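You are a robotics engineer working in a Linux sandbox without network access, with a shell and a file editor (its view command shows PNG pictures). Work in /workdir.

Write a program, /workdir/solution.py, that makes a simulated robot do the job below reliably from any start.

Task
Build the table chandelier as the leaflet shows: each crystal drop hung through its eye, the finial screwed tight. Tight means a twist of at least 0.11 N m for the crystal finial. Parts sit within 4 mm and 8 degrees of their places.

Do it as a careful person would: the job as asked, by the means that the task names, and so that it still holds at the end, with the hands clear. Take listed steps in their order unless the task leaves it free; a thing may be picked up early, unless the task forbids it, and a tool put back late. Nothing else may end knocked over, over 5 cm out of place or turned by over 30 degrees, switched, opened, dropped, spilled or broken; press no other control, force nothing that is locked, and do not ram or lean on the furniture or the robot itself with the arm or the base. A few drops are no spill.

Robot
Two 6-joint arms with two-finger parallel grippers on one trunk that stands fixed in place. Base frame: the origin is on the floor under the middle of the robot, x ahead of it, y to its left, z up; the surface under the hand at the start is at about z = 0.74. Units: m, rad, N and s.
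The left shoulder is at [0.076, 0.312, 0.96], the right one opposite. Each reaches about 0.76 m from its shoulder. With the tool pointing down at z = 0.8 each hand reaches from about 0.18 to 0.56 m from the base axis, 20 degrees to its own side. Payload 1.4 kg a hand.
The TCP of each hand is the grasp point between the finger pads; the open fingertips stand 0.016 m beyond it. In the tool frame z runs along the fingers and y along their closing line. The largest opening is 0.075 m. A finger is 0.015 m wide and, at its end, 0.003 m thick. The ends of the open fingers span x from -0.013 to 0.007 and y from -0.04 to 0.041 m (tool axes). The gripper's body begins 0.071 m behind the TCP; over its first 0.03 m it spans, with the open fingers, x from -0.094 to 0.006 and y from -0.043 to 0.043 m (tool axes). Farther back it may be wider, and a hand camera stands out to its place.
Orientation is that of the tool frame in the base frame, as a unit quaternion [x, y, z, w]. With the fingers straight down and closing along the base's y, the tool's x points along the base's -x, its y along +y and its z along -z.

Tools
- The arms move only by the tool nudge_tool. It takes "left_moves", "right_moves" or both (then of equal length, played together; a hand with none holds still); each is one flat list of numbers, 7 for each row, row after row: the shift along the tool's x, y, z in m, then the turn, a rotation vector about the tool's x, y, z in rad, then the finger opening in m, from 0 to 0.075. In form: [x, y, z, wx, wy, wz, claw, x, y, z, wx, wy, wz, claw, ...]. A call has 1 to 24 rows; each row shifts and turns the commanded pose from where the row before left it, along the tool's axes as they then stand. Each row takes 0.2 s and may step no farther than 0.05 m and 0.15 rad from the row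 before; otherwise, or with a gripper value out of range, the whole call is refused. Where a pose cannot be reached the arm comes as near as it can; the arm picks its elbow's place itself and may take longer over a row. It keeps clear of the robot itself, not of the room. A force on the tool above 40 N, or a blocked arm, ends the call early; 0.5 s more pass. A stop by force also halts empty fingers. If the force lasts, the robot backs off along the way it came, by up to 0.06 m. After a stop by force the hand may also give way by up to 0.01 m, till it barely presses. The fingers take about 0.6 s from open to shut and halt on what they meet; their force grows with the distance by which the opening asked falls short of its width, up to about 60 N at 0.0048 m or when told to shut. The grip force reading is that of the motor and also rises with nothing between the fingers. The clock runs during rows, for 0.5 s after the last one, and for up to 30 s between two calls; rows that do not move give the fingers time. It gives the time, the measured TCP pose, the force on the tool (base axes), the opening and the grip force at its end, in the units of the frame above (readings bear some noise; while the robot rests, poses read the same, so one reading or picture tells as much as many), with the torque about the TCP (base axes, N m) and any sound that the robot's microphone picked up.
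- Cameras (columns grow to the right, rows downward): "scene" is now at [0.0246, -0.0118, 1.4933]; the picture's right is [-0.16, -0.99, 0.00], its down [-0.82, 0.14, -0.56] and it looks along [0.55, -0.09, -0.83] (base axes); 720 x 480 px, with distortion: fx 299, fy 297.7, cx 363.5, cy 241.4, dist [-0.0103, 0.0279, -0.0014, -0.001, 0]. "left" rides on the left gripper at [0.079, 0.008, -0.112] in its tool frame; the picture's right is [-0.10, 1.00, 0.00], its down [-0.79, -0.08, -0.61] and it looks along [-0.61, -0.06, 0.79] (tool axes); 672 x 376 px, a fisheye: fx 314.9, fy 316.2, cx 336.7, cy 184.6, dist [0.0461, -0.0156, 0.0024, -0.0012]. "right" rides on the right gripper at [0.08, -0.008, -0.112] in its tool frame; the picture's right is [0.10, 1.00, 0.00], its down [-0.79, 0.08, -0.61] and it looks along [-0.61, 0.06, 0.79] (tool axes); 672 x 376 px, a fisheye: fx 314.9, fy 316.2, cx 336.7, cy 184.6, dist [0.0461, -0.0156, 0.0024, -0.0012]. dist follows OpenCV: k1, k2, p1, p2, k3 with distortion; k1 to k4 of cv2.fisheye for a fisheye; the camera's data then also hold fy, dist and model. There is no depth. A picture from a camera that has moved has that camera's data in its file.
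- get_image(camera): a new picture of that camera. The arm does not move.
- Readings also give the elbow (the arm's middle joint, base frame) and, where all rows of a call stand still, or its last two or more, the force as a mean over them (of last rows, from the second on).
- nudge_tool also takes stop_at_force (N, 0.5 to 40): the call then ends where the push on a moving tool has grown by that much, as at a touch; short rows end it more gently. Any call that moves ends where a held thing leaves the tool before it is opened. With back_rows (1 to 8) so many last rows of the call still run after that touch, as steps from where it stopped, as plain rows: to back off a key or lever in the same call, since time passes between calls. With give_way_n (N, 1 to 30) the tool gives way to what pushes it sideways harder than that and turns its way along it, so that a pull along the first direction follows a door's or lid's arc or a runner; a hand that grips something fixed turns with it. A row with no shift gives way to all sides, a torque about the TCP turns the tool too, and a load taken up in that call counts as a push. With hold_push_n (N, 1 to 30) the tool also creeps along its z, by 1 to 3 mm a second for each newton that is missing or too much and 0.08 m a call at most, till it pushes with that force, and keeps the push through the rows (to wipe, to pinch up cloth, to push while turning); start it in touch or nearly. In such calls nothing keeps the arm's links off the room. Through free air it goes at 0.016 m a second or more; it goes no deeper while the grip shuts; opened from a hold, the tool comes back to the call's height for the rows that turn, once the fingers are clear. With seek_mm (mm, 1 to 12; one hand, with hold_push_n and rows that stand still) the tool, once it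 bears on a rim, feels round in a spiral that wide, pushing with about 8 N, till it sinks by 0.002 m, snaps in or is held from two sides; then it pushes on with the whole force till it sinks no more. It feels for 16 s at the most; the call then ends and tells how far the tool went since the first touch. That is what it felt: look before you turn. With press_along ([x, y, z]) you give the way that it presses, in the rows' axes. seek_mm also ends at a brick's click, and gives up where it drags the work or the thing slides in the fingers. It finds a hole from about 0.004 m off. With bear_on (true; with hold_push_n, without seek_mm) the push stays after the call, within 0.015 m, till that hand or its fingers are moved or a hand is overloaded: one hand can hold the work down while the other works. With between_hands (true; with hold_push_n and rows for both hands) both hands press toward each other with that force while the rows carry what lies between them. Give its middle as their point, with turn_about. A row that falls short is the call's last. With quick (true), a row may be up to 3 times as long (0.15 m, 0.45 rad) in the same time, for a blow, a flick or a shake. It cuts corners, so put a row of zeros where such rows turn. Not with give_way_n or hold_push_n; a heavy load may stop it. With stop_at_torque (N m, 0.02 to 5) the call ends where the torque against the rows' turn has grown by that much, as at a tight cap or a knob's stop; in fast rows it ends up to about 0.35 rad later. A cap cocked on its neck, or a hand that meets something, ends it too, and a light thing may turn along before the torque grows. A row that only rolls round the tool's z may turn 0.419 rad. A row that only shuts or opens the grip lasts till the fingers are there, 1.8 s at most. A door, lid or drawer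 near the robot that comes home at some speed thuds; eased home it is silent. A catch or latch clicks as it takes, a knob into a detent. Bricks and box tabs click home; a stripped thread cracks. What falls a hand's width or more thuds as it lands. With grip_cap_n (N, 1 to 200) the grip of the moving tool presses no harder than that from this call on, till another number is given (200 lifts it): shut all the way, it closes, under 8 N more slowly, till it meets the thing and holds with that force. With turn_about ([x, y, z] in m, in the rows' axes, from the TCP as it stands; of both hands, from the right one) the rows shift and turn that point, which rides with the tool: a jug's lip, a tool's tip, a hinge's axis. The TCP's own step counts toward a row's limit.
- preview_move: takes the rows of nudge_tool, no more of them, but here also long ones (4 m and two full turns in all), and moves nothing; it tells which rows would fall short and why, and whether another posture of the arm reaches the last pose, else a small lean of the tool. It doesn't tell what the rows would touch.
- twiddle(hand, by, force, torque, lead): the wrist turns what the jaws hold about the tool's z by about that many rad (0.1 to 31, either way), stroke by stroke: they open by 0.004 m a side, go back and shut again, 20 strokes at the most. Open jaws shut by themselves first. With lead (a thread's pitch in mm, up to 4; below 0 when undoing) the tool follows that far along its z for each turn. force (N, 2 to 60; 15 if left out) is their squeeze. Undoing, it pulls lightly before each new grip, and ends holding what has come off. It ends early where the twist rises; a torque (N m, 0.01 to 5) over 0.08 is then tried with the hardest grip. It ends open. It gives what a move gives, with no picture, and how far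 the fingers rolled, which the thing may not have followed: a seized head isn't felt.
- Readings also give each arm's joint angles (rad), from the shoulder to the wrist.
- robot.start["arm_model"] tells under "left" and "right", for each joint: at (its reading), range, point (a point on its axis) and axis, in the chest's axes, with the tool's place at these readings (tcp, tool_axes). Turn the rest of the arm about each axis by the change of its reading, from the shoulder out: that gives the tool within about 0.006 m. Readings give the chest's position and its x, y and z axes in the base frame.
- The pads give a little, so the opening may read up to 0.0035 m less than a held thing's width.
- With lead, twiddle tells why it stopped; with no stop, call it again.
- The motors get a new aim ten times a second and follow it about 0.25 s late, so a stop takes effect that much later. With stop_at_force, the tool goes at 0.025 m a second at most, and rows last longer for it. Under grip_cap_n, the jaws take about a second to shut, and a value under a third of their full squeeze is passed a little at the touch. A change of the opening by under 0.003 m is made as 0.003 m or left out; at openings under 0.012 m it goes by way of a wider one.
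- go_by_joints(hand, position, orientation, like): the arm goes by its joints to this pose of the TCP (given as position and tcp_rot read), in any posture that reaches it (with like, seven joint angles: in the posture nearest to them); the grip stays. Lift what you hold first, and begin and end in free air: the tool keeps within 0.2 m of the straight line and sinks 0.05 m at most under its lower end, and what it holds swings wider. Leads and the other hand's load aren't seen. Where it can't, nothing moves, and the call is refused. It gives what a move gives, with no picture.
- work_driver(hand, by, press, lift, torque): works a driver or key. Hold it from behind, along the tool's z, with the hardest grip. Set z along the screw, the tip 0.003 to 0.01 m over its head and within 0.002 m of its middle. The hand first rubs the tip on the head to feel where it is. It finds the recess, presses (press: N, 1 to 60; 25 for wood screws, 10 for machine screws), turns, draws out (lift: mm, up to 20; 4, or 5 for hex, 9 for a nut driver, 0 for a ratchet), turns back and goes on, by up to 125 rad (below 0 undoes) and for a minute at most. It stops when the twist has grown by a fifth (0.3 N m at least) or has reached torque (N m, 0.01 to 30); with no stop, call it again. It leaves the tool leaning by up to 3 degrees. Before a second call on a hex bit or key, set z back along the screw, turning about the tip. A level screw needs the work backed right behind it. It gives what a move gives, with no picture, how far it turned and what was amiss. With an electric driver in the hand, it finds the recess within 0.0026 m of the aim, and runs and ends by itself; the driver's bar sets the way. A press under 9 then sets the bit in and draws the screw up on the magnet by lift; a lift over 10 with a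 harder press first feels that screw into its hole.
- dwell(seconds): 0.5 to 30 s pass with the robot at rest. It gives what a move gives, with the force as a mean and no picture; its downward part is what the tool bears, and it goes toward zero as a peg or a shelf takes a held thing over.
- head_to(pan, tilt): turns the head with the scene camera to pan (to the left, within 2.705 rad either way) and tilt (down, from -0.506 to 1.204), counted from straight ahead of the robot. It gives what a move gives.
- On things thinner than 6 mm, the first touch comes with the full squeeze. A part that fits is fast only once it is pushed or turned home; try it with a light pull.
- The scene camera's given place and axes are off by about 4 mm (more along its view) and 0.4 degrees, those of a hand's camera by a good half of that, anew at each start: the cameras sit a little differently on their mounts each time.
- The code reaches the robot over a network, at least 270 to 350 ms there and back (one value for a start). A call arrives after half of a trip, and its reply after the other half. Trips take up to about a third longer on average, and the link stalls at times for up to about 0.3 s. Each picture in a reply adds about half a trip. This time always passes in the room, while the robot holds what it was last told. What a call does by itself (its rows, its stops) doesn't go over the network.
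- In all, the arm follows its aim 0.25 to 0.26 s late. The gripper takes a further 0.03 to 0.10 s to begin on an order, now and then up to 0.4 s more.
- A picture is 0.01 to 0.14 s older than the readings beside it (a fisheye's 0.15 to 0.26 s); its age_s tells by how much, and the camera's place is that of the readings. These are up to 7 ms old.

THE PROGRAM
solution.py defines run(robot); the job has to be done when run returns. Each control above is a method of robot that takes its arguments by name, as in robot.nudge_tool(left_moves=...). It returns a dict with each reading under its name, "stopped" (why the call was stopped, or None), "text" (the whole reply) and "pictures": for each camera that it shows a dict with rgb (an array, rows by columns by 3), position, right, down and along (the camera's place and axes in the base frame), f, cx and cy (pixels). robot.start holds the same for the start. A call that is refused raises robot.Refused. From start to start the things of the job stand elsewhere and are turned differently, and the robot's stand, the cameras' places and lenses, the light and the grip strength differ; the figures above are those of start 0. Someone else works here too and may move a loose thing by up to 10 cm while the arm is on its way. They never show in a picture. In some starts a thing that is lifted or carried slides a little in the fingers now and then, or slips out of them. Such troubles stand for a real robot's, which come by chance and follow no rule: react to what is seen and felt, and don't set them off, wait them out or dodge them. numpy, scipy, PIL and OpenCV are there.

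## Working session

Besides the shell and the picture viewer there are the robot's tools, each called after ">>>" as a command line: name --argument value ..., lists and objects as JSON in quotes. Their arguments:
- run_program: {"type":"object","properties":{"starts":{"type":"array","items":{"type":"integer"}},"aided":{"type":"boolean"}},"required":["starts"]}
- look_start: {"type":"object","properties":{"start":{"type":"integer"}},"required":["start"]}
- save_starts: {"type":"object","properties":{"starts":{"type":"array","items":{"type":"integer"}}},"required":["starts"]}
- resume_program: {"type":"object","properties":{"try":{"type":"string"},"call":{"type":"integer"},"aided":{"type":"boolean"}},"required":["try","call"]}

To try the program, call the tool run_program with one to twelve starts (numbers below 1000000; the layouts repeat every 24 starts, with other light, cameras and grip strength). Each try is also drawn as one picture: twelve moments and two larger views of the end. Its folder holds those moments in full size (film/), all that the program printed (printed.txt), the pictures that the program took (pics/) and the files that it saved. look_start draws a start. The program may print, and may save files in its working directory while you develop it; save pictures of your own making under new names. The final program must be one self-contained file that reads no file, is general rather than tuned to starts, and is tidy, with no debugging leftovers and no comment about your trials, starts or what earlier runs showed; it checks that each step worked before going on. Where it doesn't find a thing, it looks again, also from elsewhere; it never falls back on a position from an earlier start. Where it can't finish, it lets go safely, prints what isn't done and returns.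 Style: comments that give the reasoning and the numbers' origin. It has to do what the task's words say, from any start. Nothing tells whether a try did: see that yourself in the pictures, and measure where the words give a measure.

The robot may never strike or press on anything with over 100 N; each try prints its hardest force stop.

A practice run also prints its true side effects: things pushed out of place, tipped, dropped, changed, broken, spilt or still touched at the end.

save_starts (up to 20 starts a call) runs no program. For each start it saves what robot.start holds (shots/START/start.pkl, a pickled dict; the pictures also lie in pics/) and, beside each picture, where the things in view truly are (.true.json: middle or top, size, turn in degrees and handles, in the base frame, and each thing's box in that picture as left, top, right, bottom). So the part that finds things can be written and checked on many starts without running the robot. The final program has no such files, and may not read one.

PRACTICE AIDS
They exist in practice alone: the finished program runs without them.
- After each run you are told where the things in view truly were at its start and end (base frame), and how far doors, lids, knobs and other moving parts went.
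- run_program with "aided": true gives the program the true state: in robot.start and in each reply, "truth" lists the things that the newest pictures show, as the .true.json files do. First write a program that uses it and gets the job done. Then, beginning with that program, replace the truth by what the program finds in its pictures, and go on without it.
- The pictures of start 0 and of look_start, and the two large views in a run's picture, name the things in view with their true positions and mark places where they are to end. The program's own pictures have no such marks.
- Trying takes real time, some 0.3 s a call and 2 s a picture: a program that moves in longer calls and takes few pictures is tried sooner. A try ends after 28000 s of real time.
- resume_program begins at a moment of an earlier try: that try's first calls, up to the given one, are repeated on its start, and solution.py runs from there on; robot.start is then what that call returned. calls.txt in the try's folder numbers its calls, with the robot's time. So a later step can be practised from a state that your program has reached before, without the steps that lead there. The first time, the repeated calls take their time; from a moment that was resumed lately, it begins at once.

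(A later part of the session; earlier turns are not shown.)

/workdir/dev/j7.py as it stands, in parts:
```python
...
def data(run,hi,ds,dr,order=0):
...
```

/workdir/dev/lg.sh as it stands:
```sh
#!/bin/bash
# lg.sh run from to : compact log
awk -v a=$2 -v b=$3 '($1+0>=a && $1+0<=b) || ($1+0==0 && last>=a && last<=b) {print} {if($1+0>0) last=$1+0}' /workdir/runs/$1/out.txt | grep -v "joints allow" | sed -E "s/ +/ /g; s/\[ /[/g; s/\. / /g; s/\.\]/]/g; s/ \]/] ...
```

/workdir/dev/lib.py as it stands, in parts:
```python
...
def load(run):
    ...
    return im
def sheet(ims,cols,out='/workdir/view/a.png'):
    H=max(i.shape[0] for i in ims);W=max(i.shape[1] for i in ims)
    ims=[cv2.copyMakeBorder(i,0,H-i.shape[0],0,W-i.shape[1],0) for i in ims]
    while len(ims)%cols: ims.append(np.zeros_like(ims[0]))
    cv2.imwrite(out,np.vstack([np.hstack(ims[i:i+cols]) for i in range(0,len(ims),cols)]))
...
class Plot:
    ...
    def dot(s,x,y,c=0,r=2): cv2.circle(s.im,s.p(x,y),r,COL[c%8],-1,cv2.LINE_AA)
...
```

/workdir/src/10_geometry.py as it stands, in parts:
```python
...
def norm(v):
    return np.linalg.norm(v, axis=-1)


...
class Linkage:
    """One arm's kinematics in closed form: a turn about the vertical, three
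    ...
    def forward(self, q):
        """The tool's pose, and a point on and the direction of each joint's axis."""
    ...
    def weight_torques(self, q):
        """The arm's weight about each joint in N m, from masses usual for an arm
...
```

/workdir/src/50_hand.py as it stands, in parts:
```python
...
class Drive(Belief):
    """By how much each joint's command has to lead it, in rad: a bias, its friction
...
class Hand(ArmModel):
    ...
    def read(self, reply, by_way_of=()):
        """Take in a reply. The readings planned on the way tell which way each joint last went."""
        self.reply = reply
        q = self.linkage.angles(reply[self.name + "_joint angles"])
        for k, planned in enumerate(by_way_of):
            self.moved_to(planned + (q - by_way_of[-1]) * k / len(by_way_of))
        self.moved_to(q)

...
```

```bash
cd /workdir; dev/lg.sh 013_start4 28 200
```

```text
 28 75.0 see 028_right foot 0.95 53/183 sd [1.1 1.3 1.3] d [0 -0.7 -0.4] [0 0 -0]
 29 77.7 mv r 3 at [554 17 913] [16 45] err [0.5 1.6 5.1] [0.4 -0.5 0.1] w 0.00
 30 77.7 see 030_right foot 0.93 52/181 sd [0.7 0.7 0.7] d [0 0.3 -0.1] [0 0 0]
 30 77.7 stem [-149.7 -117.4 -134.5 -164.7 -164.4] [12.4 9.9 10 13.3 13.4] 53.0
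 30 77.7 truth [('chande', [593.0, 12.0, 835.0], -127.0, 0)]
 30 77.7 == checkpoint a
 30 77.7 [[416 -50 740]
 [416 -40 740]
 [416 -60 740]]
 31 79.7 claw r (0.0257,) -> 0.0252 0.0
 32 83.7 mv r 8 at [567 -14 920] [53 50] err [-3 -0.5 -4.3] [-0.2 0.6 0.3] w 0.00
 33 83.7 see 033_right foot 0.93 124/268 sd [1.3 1.2 1.5] d [-0.8 1.4 0.4] [0.1 0 2.6]
 34 86.1 mv r 2 at [568 -14 920] [54 50] err [-0.5 -0.8 -1.5] [-0.1 0.2 -0.3] w 0.00
 35 89.2 mv r 8 at [591 16 887] [55 50] err [1.6 0.8 5.2] [0 -0.7 0.1] w 0.00
 36 89.2 see 036_right foot 0.84 128/304 sd [1.1 1.1 1.2] d [0.2 1.2 1.3] [0 -0.2 1.8]
 37 91.6 mv r 2 at [591 16 887] [56 50] err [0.9 0.2 2.8] [0.1 -0.2 -0.2] w 0.00
 38 93.5 mv r 2 at [591 16 887] [56 50] err [-1.4 -1.8 -4.3] [-0.2 0.4 -0.1] w 0.00
 39 95.3 mv r 2 at [591 16 887] [56 50] err [-1.4 -0.5 -2.4] [-0.1 0.4 -0.1] w 0.00
 40 97.2 mv r 2 at [591 16 887] [56 50] err [1.1 1.8 3.2] [0.2 -0.4 0.1] w 0.00
 41 99.0 mv r 2 at [592 16 887] [56 50] err [-1 -1.3 -2.4] [-0.1 0.4 -0] w 0.00
 42 100.9 mv r 2 at [591 16 887] [56 50] err [-0.5 -0.9 -1.9] [-0.2 0.1 -0.2] w 0.00
 43 103.1 claw r (0, 50) -> 0.0101 45.3
 44 107.6 mv r 13 at [590 17 895] [53 50] err [0.8 1.9 0.3] [0.6 -0.6 0.8] w 7.11
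 45 109.5 mv r 2 at [590 17 895] [53 50] err [-0.1 -0.9 -2.3] [-0.1 0.1 0.2] w 7.08
 46 111.3 mv r 2 at [591 17 895] [53 50] err [-0.6 -0.8 -1.4] [0 0.3 -0.1] w 7.12
 48 116.0 mv r 13 at [502 -18 894] [53 50] err [-0.3 0.5 -1.1] [-0.1 0.4 0.2] w 7.27
 49 120.0 mv r 13 at [415 -52 895] [53 50] err [0.6 0.9 1.5] [0.3 0 0.4] w 7.27
 51 124.0 mv r 10 at [415 -52 885] [53 50] err [0.5 1.3 4.8] [0.3 -0.2 0.4] w 7.27
 54 127.5 claw r (0.0257,) -> 0.0259 0.1
 55 130.6 mv r 8 at [392 -82 921] [53 50] err [2 1.6 4.5] [0.3 -0.5 -0.1] w 0.00
 56 130.6 see 056_right foot 0.85 102/282 sd [4.6 4.1 1.6] d [-0.9 -4 1.8] [0.2 -0.1 0.3]
 56 130.6 [415.5 -51.6 740.1] 53.70753823842642
 56 130.6 truth [('chande', [417.0, -57.0, 835.0], -127.0, 0)]
 56 130.6 == checkpoint b
 57 134.0 mv r 4 at [358 -82 924] [35 45] err [3.3 0.3 5.8] [0.5 -0.9 -0.9] w 0.00
 58 134.0 see 058_right foot 0.94 109/192 sd [1.2 1.2 1.2] d [-0.2 2.3 0.9] [0.1 -0.1 -0.1]
 59 138.5 mv r 7 at [396 -113 924] [80 45] err [-0.8 1.7 -1.5] [0.1 0.2 0.6] w 0.00
 60 138.5 see 060_right foot 0.73 76/173 sd [1.4 1.2 1.1] d [2.5 1.7 2.4] [0.2 -0.2 -0.3]
 61 142.1 mv r 5 at [368 -95 925] [50 45] err [2.4 0.6 5.2] [0.4 -0.7 -0.4] w 0.00
 62 142.1 see 062_right foot 0.90 107/196 sd [1.3 1.1 1.2] d [-0.8 0 -0.4] [0 0.1 -0.7]
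 63 145.7 mv r 5 at [352 -65 925] [20 45] err [-0.2 -1.1 -3.5] [-0.1 0.2 -0.4] w 0.00
 64 145.7 see 064_right foot 0.96 106/165 sd [1.1 1.2 1.2] d [0.4 1.7 0.8] [0.1 -0.1 0]
 65 149.3 mv r 5 at [353 -31 925] [-10 45] err [-1.4 -0.9 -2] [-0.1 0.2 -0.1] w 0.00
 66 149.3 see 066_right foot 0.97 109/169 sd [1.1 1.3 1] d [0.7 1 0.6] [0.1 -0.1 0]
 66 149.3 stem [-144.8 -100.2 -129.8 -159.8 170.5] [11.9 12.7 13.4 13.1 12.8] 14.500000000000002
 66 149.3 truth [('chande', [417.0, -57.0, 835.0], -127.0, 0)]
 66 149.3 plan large star 0.5569636153153337 [-60 35]
 67 151.4 claw r (0.0394,) -> 0.04 0.0
 68 157.1 mv r 18 at [612 -241 818] [-10 35] err [1 -0.4 3.8] [-0.4 -0.4 -0.1] w 0.00
 69 157.1 see 069_right small star 0.00 0/307 sd [1 0.9 0.9] d [0 0 0] [0 0 0]
 69 157.1 see 069_right large star 0.84 171/341 sd [1 1.1 1.2] d [-0.5 -0.1 -0.5] [-0.1 0.1 -0]
 70 159.6 mv r 2 at [612 -241 818] [-11 36] err [-0.1 -0.2 0.9] [-0.2 0.1 0.3] w 0.00
 71 162.4 mv r 7 at [612 -241 773] [-10 35] err [1.1 -0.1 3.3] [0.1 -0.2 0] w 0.00
 72 162.4 see 072_right large star 0.78 276/364 sd [0.6 0.8 0.9] d [-0.1 -1.1 -0.5] [-0.1 0.1 -0.1]
 73 164.8 mv r 2 at [612 -241 773] [-10 35] err [0.3 0 0.7] [0 0 0.1] w 0.00
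 74 166.9 claw r (0, 35) -> 0.0256 32.4
 75 169.7 mv r 6 at [612 -241 808] [-10 35] err [0.8 0.2 -1.3] [0 -0.1 -0] w 1.00
 76 169.7 see 076_right see_load 0.69 239/360 sd [1 0.5 1] d [0.1 0 -0.8] [0.1 0.2 -0.7]
 77 174.6 mv r 13 at [531 -127 942] [17 34] err [0.4 -0.2 1.1] [0.1 -0.3 -0.1] w 0.92
 78 178.7 mv r 13 at [412 -55 977] [44 35] err [0.7 -0.3 4.5] [0.1 -0.5 -0.3] w 0.92
 79 178.7 see 079_right foot 0.49 19/209 sd [1.3 1.1 1] d [-0.4 0.6 -0] [0 0 0.8]
Traceback (most recent call last):
 File "solution.py", line 1572, in run
 try: experiment(ROB)
 ~~~~~~~~~~^^^^^
 File "solution.py", line 1588, in experiment
 j.stack(j.large_star,LARGE_STAR_HOLD,COLLAR_TOP,[j.foot],np.arange(3)*30*DEG); tr(j,'foot','large')
 ~~~~~~~^^^^^^^^^^^^^^^^^^^^^^^^^^^^^^^^^^^^^^^^^^^^^^^^^^^^^^^^^^^^^^^^^^^^^^
 File "solution.py", line 1464, in stack
 self.fit_on(hand, self.foot, seat, (0, 0, 0), [rise, THREAD_START - height, STEM_SHOULDER - 8 * MM - height, 0], guides)
 ~~~~~~~~~~~^^^^^^^^^^^^^^^^^^^^^^^^^^^^^^^^^^^^^^^^^^^^^^^^^^^^^^^^^^^^^^^^^^^^^^^^^^^^^^^^^^^^^^^^^^^^^^^^^^^^^^^^^^^^^
 File "solution.py", line 1416, in fit_on
 line_up(entrance + 8 * MM, 1.5 * MM)
 ~~~~~~~^^^^^^^^^^^^^^^^^^^^^^^^^^^^^
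 File "solution.py", line 1410, in line_up
 raise Trouble(f"the {guides[0].name} is not where it was seen")
<run_path>.Trouble: the foot is not where it was seen
```

```bash
cd /workdir; cat > dev/v.py <<'E'
# v.py run n1 n2 ... [s=scale] [c=cols] [b=x0,y0,x1,y1 (upright)] [o=0 no overlay]
import sys,glob,pickle,cv2,numpy as np
run=sys.argv[1]; opt=dict(a.split('=') for a in sys.argv[2:] if '=' in a); ns=[int(a) for a in sys.argv[2:] if '=' not in a]
S=float(opt.get('s',1.5)); F=pickle.load(open(f'/workdir/runs/{run}/dbg.pkl','rb'))['fits']; ims=[]
files=sorted(glob.glob(f'/workdir/runs/{run}/pics/*.png'))
names=sorted({f[0] for f in F})
idx=pickle.load(open(f'/workdir/runs/{run}/dbg.pkl','rb')).get('pics',{})
for n in ns:
    f=[x for x in files if int(x.split('/')[-1].split('_')[0])==n]
    if not f: print('no',n); continue
    f=f[-1]; im=cv2.imread(f); im=(255*(im/255)**float(opt.get('g',0.75))).astype(np.uint8); H,W=im.shape[:2]; hand='scene' not in f
    if hand: im=im[::-1,::-1].copy()
    b=[int(x) for x in opt['b'].split(',')] if 'b' in opt else [0,0,W,H]
    im=cv2.resize(im[b[1]:b[3],b[0]:b[2]],None,fx=S,fy=S,interpolation=cv2.INTER_CUBIC)
    if opt.get('o','1')!='0':
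        for name,thing,share,p,e in F:
            if int(name.split('_')[0])==n:
                p=p.astype(float); p=np.array([W-1,H-1])-p if hand else p
                for u,v in (p-b[:2]+0.5)*S-0.5: cv2.circle(im,(int(u*8),int(v*8)),6,(0,255,0) if share>0.6 else (0,0,255),-1,cv2.LINE_AA,3)
    cv2.putText(im,str(n),(4,16),0,0.6,(0,255,255),2); ims.append(im)
cols=int(opt.get('c',2)); H=max(i.shape[0] for i in ims);W=max(i.shape[1] for i in ims)
ims=[cv2.copyMakeBorder(i,0,H-i.shape[0],0,W-i.shape[1],0) for i in ims]
while len(ims)%cols: ims.append(np.zeros_like(ims[0]))
cv2.imwrite('/workdir/view/a.png',np.vstack([np.hstack(ims[i:i+cols]) for i in range(0,len(ims),cols)]))
E
ls runs/013_start8/pics | tail -8; ls runs/013_start8/film; python dev/v.py 013_start8 73 78 83 111 s=1.4; dev/lg.sh 013_start4 35 46 1 | cut -c30-
```

```text
131_left.json
131_left.png
133_left.json
133_left.png
137_left.json
137_left.png
139_left.json
139_left.png
00_0s.png
01_12s.png
02_44s.png
03_58s.png
04_78s.png
05_97s.png
06_118s.png
07_140s.png
08_172s.png
09_193s.png
10_230s.png
11_262s.png
no 73
no 78
no 83
no 111
7] [55 50] err [1.6 0.8 5.2] [0 -0.7 0.1] dq [1 -4 -9 3 3 -5] b [0 5 -2 1 -1 1] f [5 23 13 9 5 3] w 0.00
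.84 128/304 sd [1.1 1.1 1.2] d [0.2 1.2 1.3] [0 -0.2 1.8]
7] [56 50] err [0.9 0.2 2.8] [0.1 -0.2 -0.2] dq [0 -1 -7 4 2 3] b [0 5 -1 1 -2 1] f [5 23 13 9 5 4] w 0.00
7] [56 50] err [-1.4 -1.8 -4.3] [-0.2 0.4 -0.1] dq [-2 -1 15 -6 0 -0] b [0 5 -3 1 -2 1] f [5 23 12 9 5 4] w 0.00
7] [56 50] err [-1.4 -0.5 -2.4] [-0.1 0.4 -0.1] dq [0 0 6 0 0 2] b [0 5 -4 1 -2 0] f [5 23 13 9 5 4] w 0.00
7] [56 50] err [1.1 1.8 3.2] [0.2 -0.4 0.1] dq [2 0 -8 0 0 1] b [0 5 -3 1 -2 0] f [5 23 12 9 5 4] w 0.00
7] [56 50] err [-1 -1.3 -2.4] [-0.1 0.4 -0] dq [-2 0 6 0 -2 -0] b [0 5 -4 1 -1 0] f [5 23 12 9 6 4] w 0.00
87] [56 50] err [-0.5 -0.9 -1.9] [-0.2 0.1 -0.2] dq [0 -1 6 -2 4 -0] b [0 5 -5 1 -2 0] f [5 23 12 9 6 4] w 0.00
.0101 45.3
895] [53 50] err [0.8 1.9 0.3] [0.6 -0.6 0.8] dq [-1 0 6 -17 -13 -7] b [0 3 -6 2 0 1] f [5 24 12 9 6 4] w 7.11
95] [53 50] err [-0.1 -0.9 -2.3] [-0.1 0.1 0.2] dq [-2 2 3 -2 -3 -5] b [0 3 -6 3 0 2] f [5 24 13 9 7 4] w 7.08
95] [53 50] err [-0.6 -0.8 -1.4] [0 0.3 -0.1] dq [-1 0 3 1 0 2] b [0 3 -7 3 0 2] f [5 24 13 9 7 4] w 7.12Traceback (most recent call last):
  File "/workdir/dev/v.py", line 21, in <module>
    cols=int(opt.get('c',2)); H=max(i.shape[0] for i in ims);W=max(i.shape[1] for i in ims)
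                                ~~~^^^^^^^^^^^^^^^^^^^^^^^^^
ValueError: max() iterable argument is empty
```

View /workdir/view/a.png

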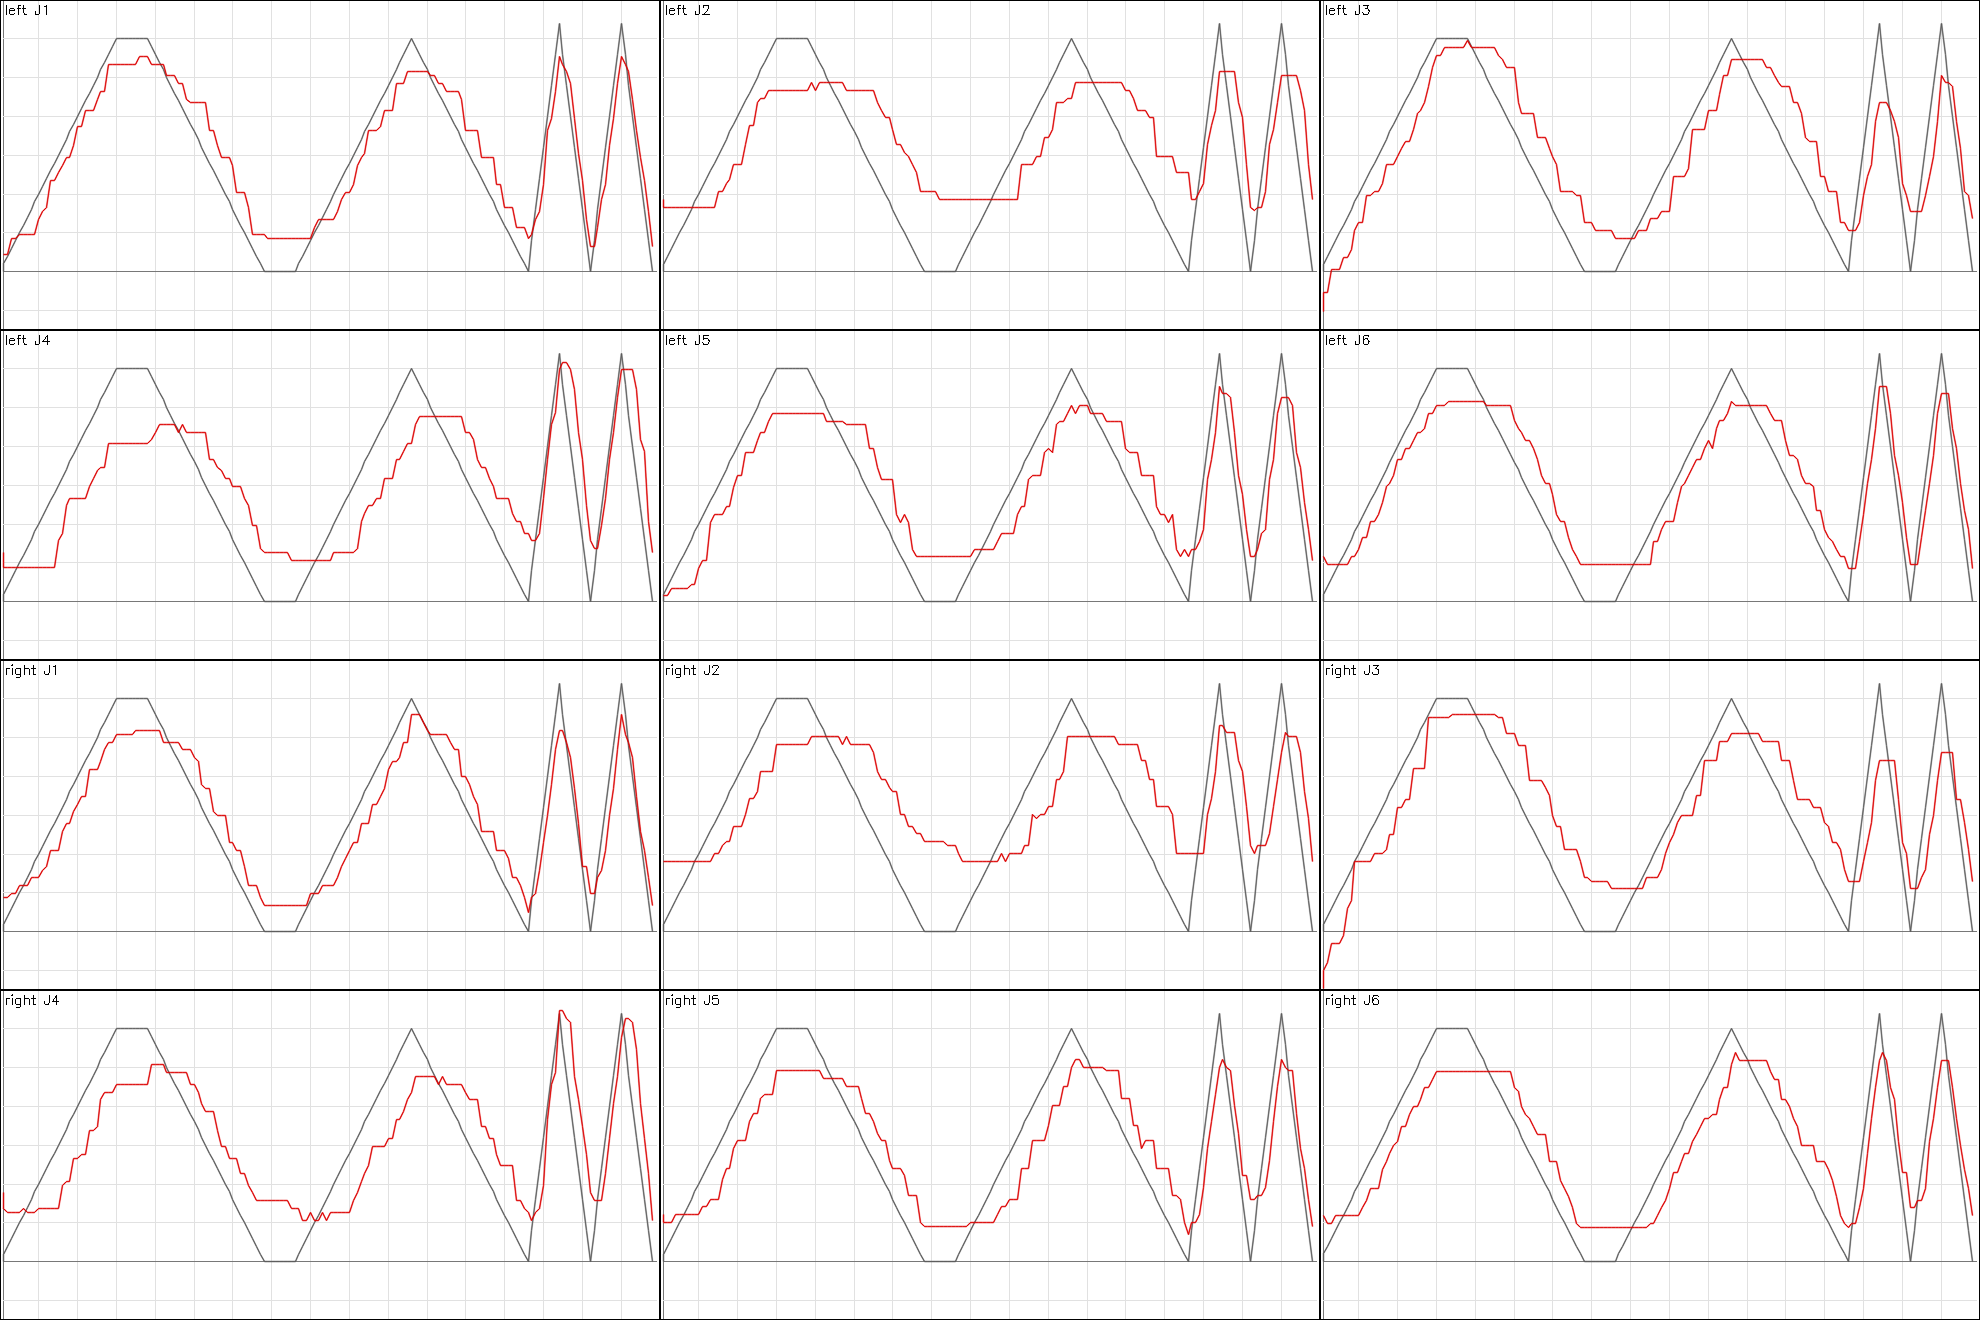

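```bash
cd /workdir; ls runs/013_start8/pics | grep png | tr '\n' ' '; echo; grep get_image runs/013_start8/calls.txt | cut -d' ' -f1 | tr '\n' ' '; tail -3 runs/013_start8/calls.txt
```

```text
000_left.png 000_right.png 000_scene.png 008_scene.png 011_right.png 012_right.png 015_right.png 016_right.png 018_right.png 021_right.png 024_right.png 027_right.png 029_right.png 032_right.png 035_right.png 037_right.png 040_right.png 045_right.png 047_right.png 058_right.png 062_right.png 070_right.png 072_right.png 075_right.png 077_right.png 080_right.png 082_right.png 086_right.png 089_right.png 094_right.png 098_right.png 100_right.png 103_right.png 106_right.png 108_right.png 114_right.png 119_left.png 120_left.png 123_left.png 124_left.png 126_left.png 128_left.png 131_left.png 133_left.png 137_left.png 139_left.png 
6 8 9 11 12 14 16 18 20 22 24 26 28 30 34 36 44 47 53 55 57 59 61 63 66 69 73 76 78 81 83 85 90 94 95 97 98 100 102 104 106 109 111 113 257.8 s nudge_tool
114 259.7 s nudge_tool
115 261.7 s nudge_tool
```

```bash
cd /workdir; python - <<'E'
p='dev/v.py'; s=open(p).read()
s=s.replace("run=sys.argv[1];","import os\nif os.path.exists('/workdir/view/a.png'): os.remove('/workdir/view/a.png')\nrun=sys.argv[1];")
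a=s.index("files=sorted"); b=s.index("    if not f:")
s=s[:a]+'''files=[f for f in sorted(glob.glob(f'/workdir/runs/{run}/pics/*.png'),key=lambda f:int(f.split('/')[-1].split('_')[0])) if not f.split('/')[-1].startswith('000')]
calls=[int(l.split()[0]) for l in open(f'/workdir/runs/{run}/calls.txt') if 'get_image' in l]
idx=dict(zip(calls[::-1],files[::-1]))
for n in ns:
    f=[idx[n]] if n in idx else []
'''+s[b:]
open(p,'w').write(s)
E
sed -i "1a if os.path.exists('/workdir/view/a.png'): os.remove('/workdir/view/a.png')" dev/lib.py
python dev/v.py 013_start8 73 78 83 111 s=1.4
```

```text
(no output)
```

View /workdir/view/a.png

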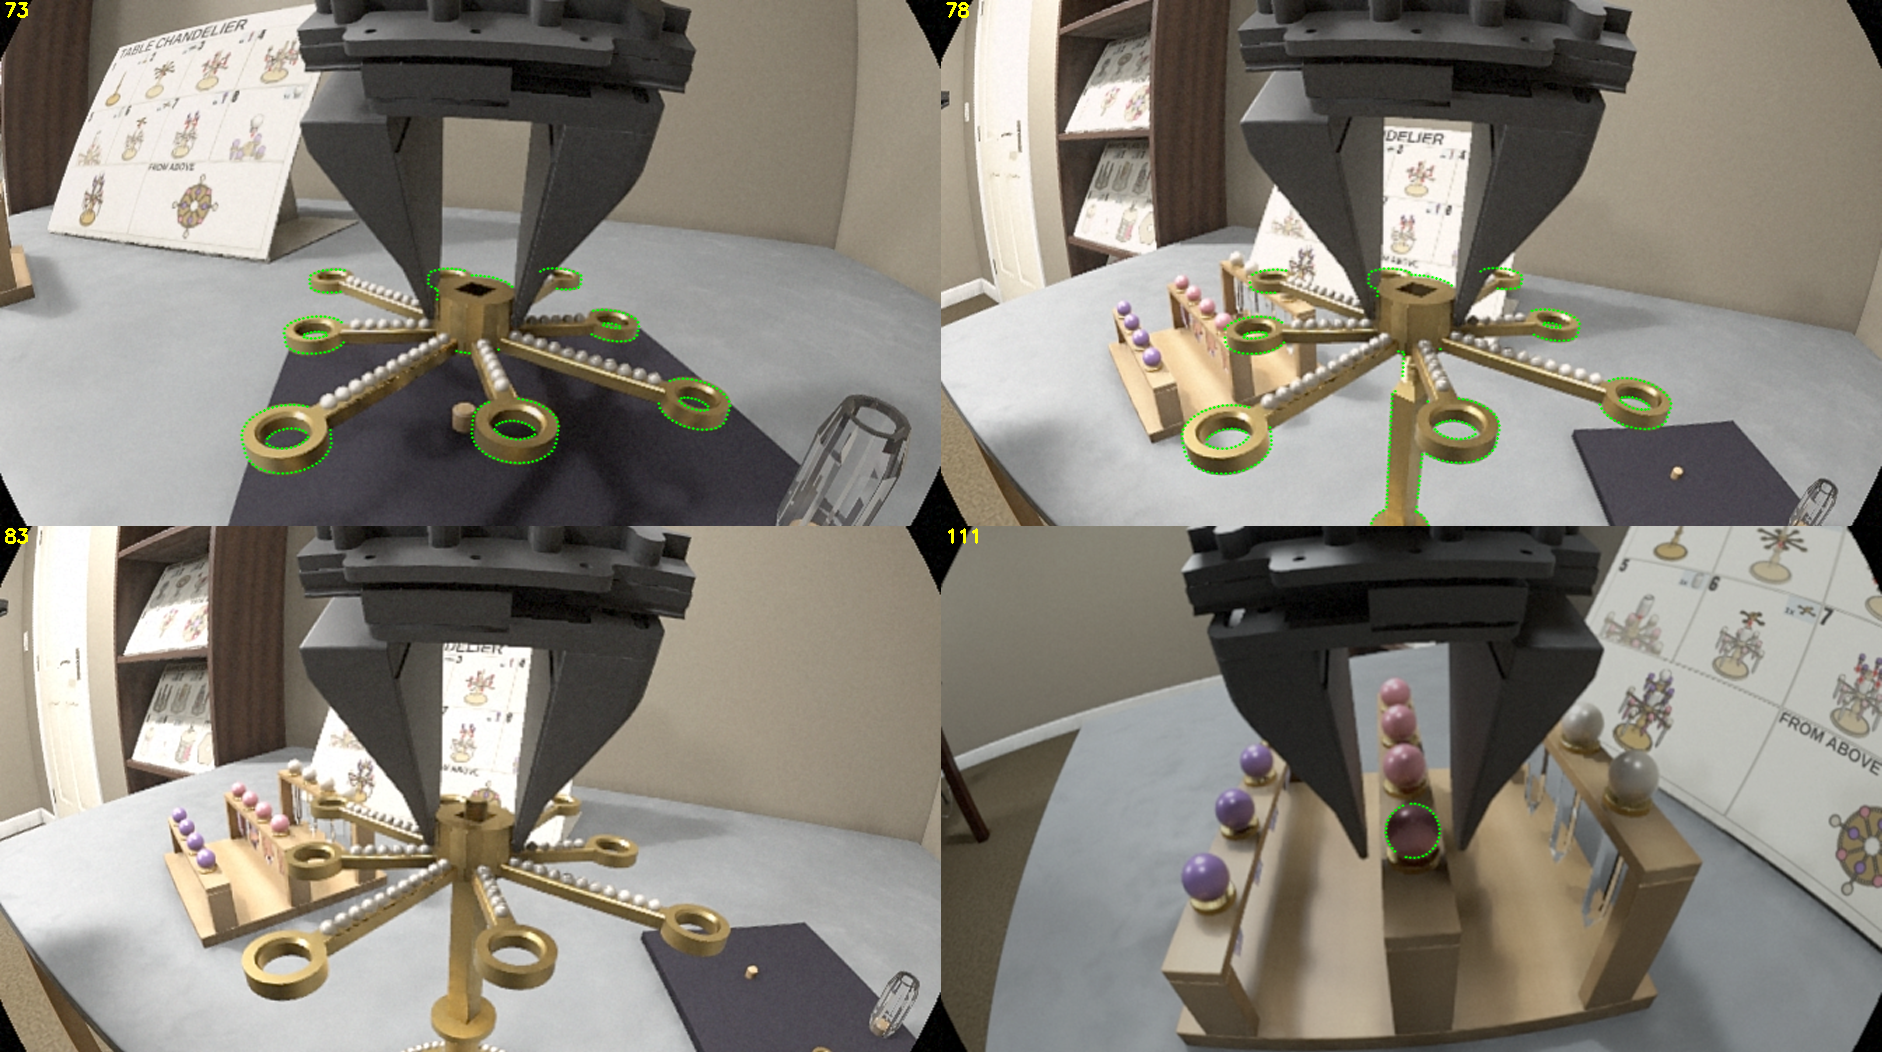

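```bash
cd /workdir; cat > dev/j9.py <<'E'
__name__='x'
exec(open('/workdir/dev/j7.py').read())
np.set_printoptions(precision=2)
D,am,ch=pickle.load(open(f'runs/012_start8/ident.pkl','rb')); L=Linkage(am['right'],np.array(ch))
q=D[0][0][1][-1]; T,p,ax=L.forward(q); J=np.c_[np.cross(ax,T[:3,3]-p),ax].T; Ji=np.linalg.inv(J)
print('joint sd for 1 mm',norm(Ji[:,:3]),' for 1 mrad',norm(Ji[:,3:]))
for runs in (('012_start8',),('011_start8','011_start3')):
  E=[]
  for run in runs:
    for hi in (0,1):
        R=data(run,hi,4,4); res=np.full((len(R),6),np.nan)
        for j in range(6):
            dq,e,g=R[:,2+j],R[:,8+j],R[:,14+j]; m=np.abs(dq)>0.0015
            A=np.c_[np.ones(m.sum()),np.sign(dq[m]),dq[m]/R[m,1]*1e3]
            res[m,j]=e[m]-A@np.linalg.lstsq(A,e[m],rcond=None)[0]
        E.append(res)
  E=np.vstack(E)*1e3; C=np.zeros((6,6))
  for a in range(6):
    for b in range(6):
        m=~np.isnan(E[:,a]+E[:,b]); C[a,b]=np.corrcoef(E[m,a],E[m,b])[0,1]
  print(np.nanstd(E,0)); print(C)
C=Ji[:,:3]@Ji[:,:3].T; print(C/np.sqrt(np.outer(np.diag(C),np.diag(C))))
E
python dev/j9.py
```

```text
joint sd for 1 mm [3.18 3.79 5.62 3.97 1.59 2.75]  for 1 mrad [0.55 0.88 1.23 1.35 1.27 0.99]
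[2.73 5.85 2.92 4.64 5.16 2.78]
[[ 1.    0.21  0.37  0.11  0.81  0.58]
 [ 0.21  1.   -0.01  0.57  0.14  0.32]
 [ 0.37 -0.01  1.   -0.33  0.05 -0.06]
 [ 0.11  0.57 -0.33  1.    0.14  0.37]
 [ 0.81  0.14  0.05  0.14  1.    0.57]
 [ 0.58  0.32 -0.06  0.37  0.57  1.  ]]
[3.19 6.6  6.75 6.12 5.32 4.52]
[[ 1.    0.04  0.    0.05  0.22  0.13]
 [ 0.04  1.   -0.19  0.04  0.09 -0.05]
 [ 0.   -0.19  1.   -0.17 -0.01  0.02]
 [ 0.05  0.04 -0.17  1.    0.01 -0.04]
 [ 0.22  0.09 -0.01  0.01  1.    0.18]
 [ 0.13 -0.05  0.02 -0.04  0.18  1.  ]]
[[ 1.    0.   -0.    0.    1.    1.  ]
 [ 0.    1.   -0.71  0.05  0.    0.  ]
 [-0.   -0.71  1.   -0.74 -0.   -0.  ]
 [ 0.    0.05 -0.74  1.    0.    0.  ]
 [ 1.    0.   -0.    0.    1.    1.  ]
 [ 1.    0.   -0.    0.    1.    1.  ]]
```

```bash
cd /workdir; sed -i 's/>0.0015/>0.003/' dev/j9.py; python dev/j9.py | head -15
```

```text
joint sd for 1 mm [3.18 3.79 5.62 3.97 1.59 2.75]  for 1 mrad [0.55 0.88 1.23 1.35 1.27 0.99]
[2.21 2.53 2.3  2.7  1.57 1.54]
[[ 1.   -0.26 -0.01 -0.3   0.66  0.38]
 [-0.26  1.   -0.47  0.73  0.04 -0.15]
 [-0.01 -0.47  1.   -0.35 -0.06 -0.03]
 [-0.3   0.73 -0.35  1.    0.16  0.21]
 [ 0.66  0.04 -0.06  0.16  1.    0.55]
 [ 0.38 -0.15 -0.03  0.21  0.55  1.  ]]
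[3.02 4.09 4.51 5.24 3.94 3.49]
[[ 1.   -0.08 -0.06  0.02  0.31  0.23]
 [-0.08  1.   -0.49  0.04 -0.09 -0.14]
 [-0.06 -0.49  1.   -0.28 -0.    0.04]
 [ 0.02  0.04 -0.28  1.    0.16 -0.11]
 [ 0.31 -0.09 -0.    0.16  1.    0.2 ]
 [ 0.23 -0.14  0.04 -0.11  0.2   1.  ]]
```

```bash
cd /workdir; cat > dev/j10.py <<'E'
exec(open('/workdir/dev/lib.py').read())
ims=[Plot((0,3),(-10,35),f'J{j+1} needed lead vs log10 step',size=(500,330),gx=1) for j in range(6)]
for c,run in enumerate(sys.argv[1:]):
    C=pickle.load(open(f'runs/{run}/dbg.pkl','rb'))['cmds']; prev={}
    for n,h,path,tq,q,cmd,vals,_,load,F,M in C:
        path=np.array(path); v=prev.get(h); prev[h]=vals
        if v is None or load: continue
        for j in range(6):
            st=np.diff(path[:,j]); k=np.flatnonzero(np.abs(st)>5e-5)
            if not len(k) or np.ptp(path[:,j])<0.003: continue
            w=np.sign(st[k[-1]]); need=v[6+j]+w*(v[j]+path[-1,j]-tq[j])
            size=np.abs(st[-2:]).sum()*1e3
            ims[j].dot(np.log10(max(size,1)),need*1e3,(0 if w>0 else 3) if len(path)>2 else (2 if w>0 else 1),3)
sheet([p.im for p in ims],3)
E
python dev/j10.py 013_start8 013_start4
```

```text
(no output)
```

View /workdir/view/a.png

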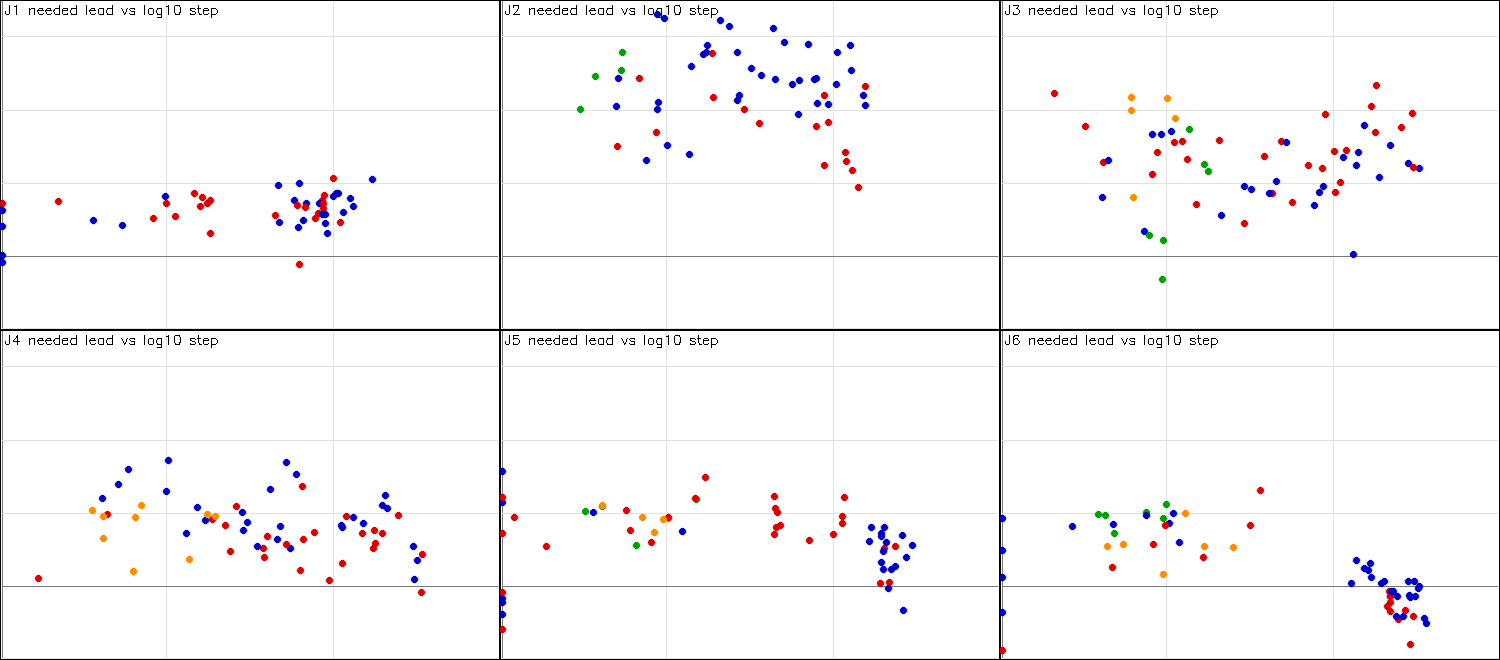

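```bash
cd /workdir; cat > dev/j11.py <<'E'
exec(open('/workdir/dev/lib.py').read())
D,am,ch=pickle.load(open(f'runs/012_start8/ident.pkl','rb')); L=Linkage(am['right'],np.array(ch))
R=[[] for j in range(6)]
for c,run in enumerate(sys.argv[1:]):
    C=pickle.load(open(f'runs/{run}/dbg.pkl','rb'))['cmds']; prev={}
    for n,h,path,tq,q,cmd,vals,lead,load,F,M in C:
        path=np.array(path); v=prev.get(h); prev[h]=vals
        if v is None or load: continue
        g=L.weight_torques(q)
        for j in range(6):
            st=np.diff(path[:,j]); k=np.flatnonzero(np.abs(st)>5e-5)
            if not len(k) or np.abs(st[-3:].sum())<0.004: continue
            w=np.sign(st[k[-1]]); used=w*v[6+j]+v[j]-Drive.SAG[j]*g[j] if np.ndim(lead)==0 else lead[j]
            R[j].append((w,g[j],st[-1],used+path[-1,j]-tq[j]))
for j in range(6):
    w,g,s,e=np.array(R[j]).T
    A=np.c_[w*0+1,g,w,w*np.abs(g),s] if 0<j<5 else np.c_[w*0+1,w,s]
    c=np.linalg.lstsq(A,e,rcond=None)[0]; print(j+1,len(w),'bias,g,fric,fric*g,speed',c*1e3,'sd %.1f'%(1e3*np.std(e-A@c)),'g %.1f..%.1f'%(g.min(),g.max()))
E
python dev/j11.py 013_start8 013_start4
```

```text
1 48 bias,g,fric,fric*g,speed [-0.37  5.3  57.92] sd 2.4 g 0.0..0.0
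2 53 bias,g,fric,fric*g,speed [ -0.2   -0.37   9.15   1.67 -22.17] sd 2.7 g 2.7..11.9
3 62 bias,g,fric,fric*g,speed [ 3.   -1.54  6.16  1.05 47.7 ] sd 4.8 g 3.7..5.5
4 60 bias,g,fric,fric*g,speed [  1.15   0.33   6.41   5.23 -43.51] sd 2.8 g -0.1..1.0
5 50 bias,g,fric,fric*g,speed [ -0.67 -11.5    9.18  -6.   -59.85] sd 3.3 g -0.3..0.3
6 58 bias,g,fric,fric*g,speed [   1.23    6.39 -103.49] sd 3.5 g -0.0..0.0
```

```bash
cd /workdir; python dev/v.py 013_start4 58 60 62 64 66 79 s=2.2 c=6 b=260,120,400,376 o=0; cp view/a.png view/b.png;  python dev/v.py 013_start8 55 57 59 61 63 24 s=2.2 c=6 b=260,120,400,376 o=0; python -c "
import cv2,numpy as np
cv2.imwrite('/workdir/view/a.png',np.vstack([cv2.imread('/workdir/view/b.png'),cv2.imread('/workdir/view/a.png')]))"
```

```text
(no output)
```

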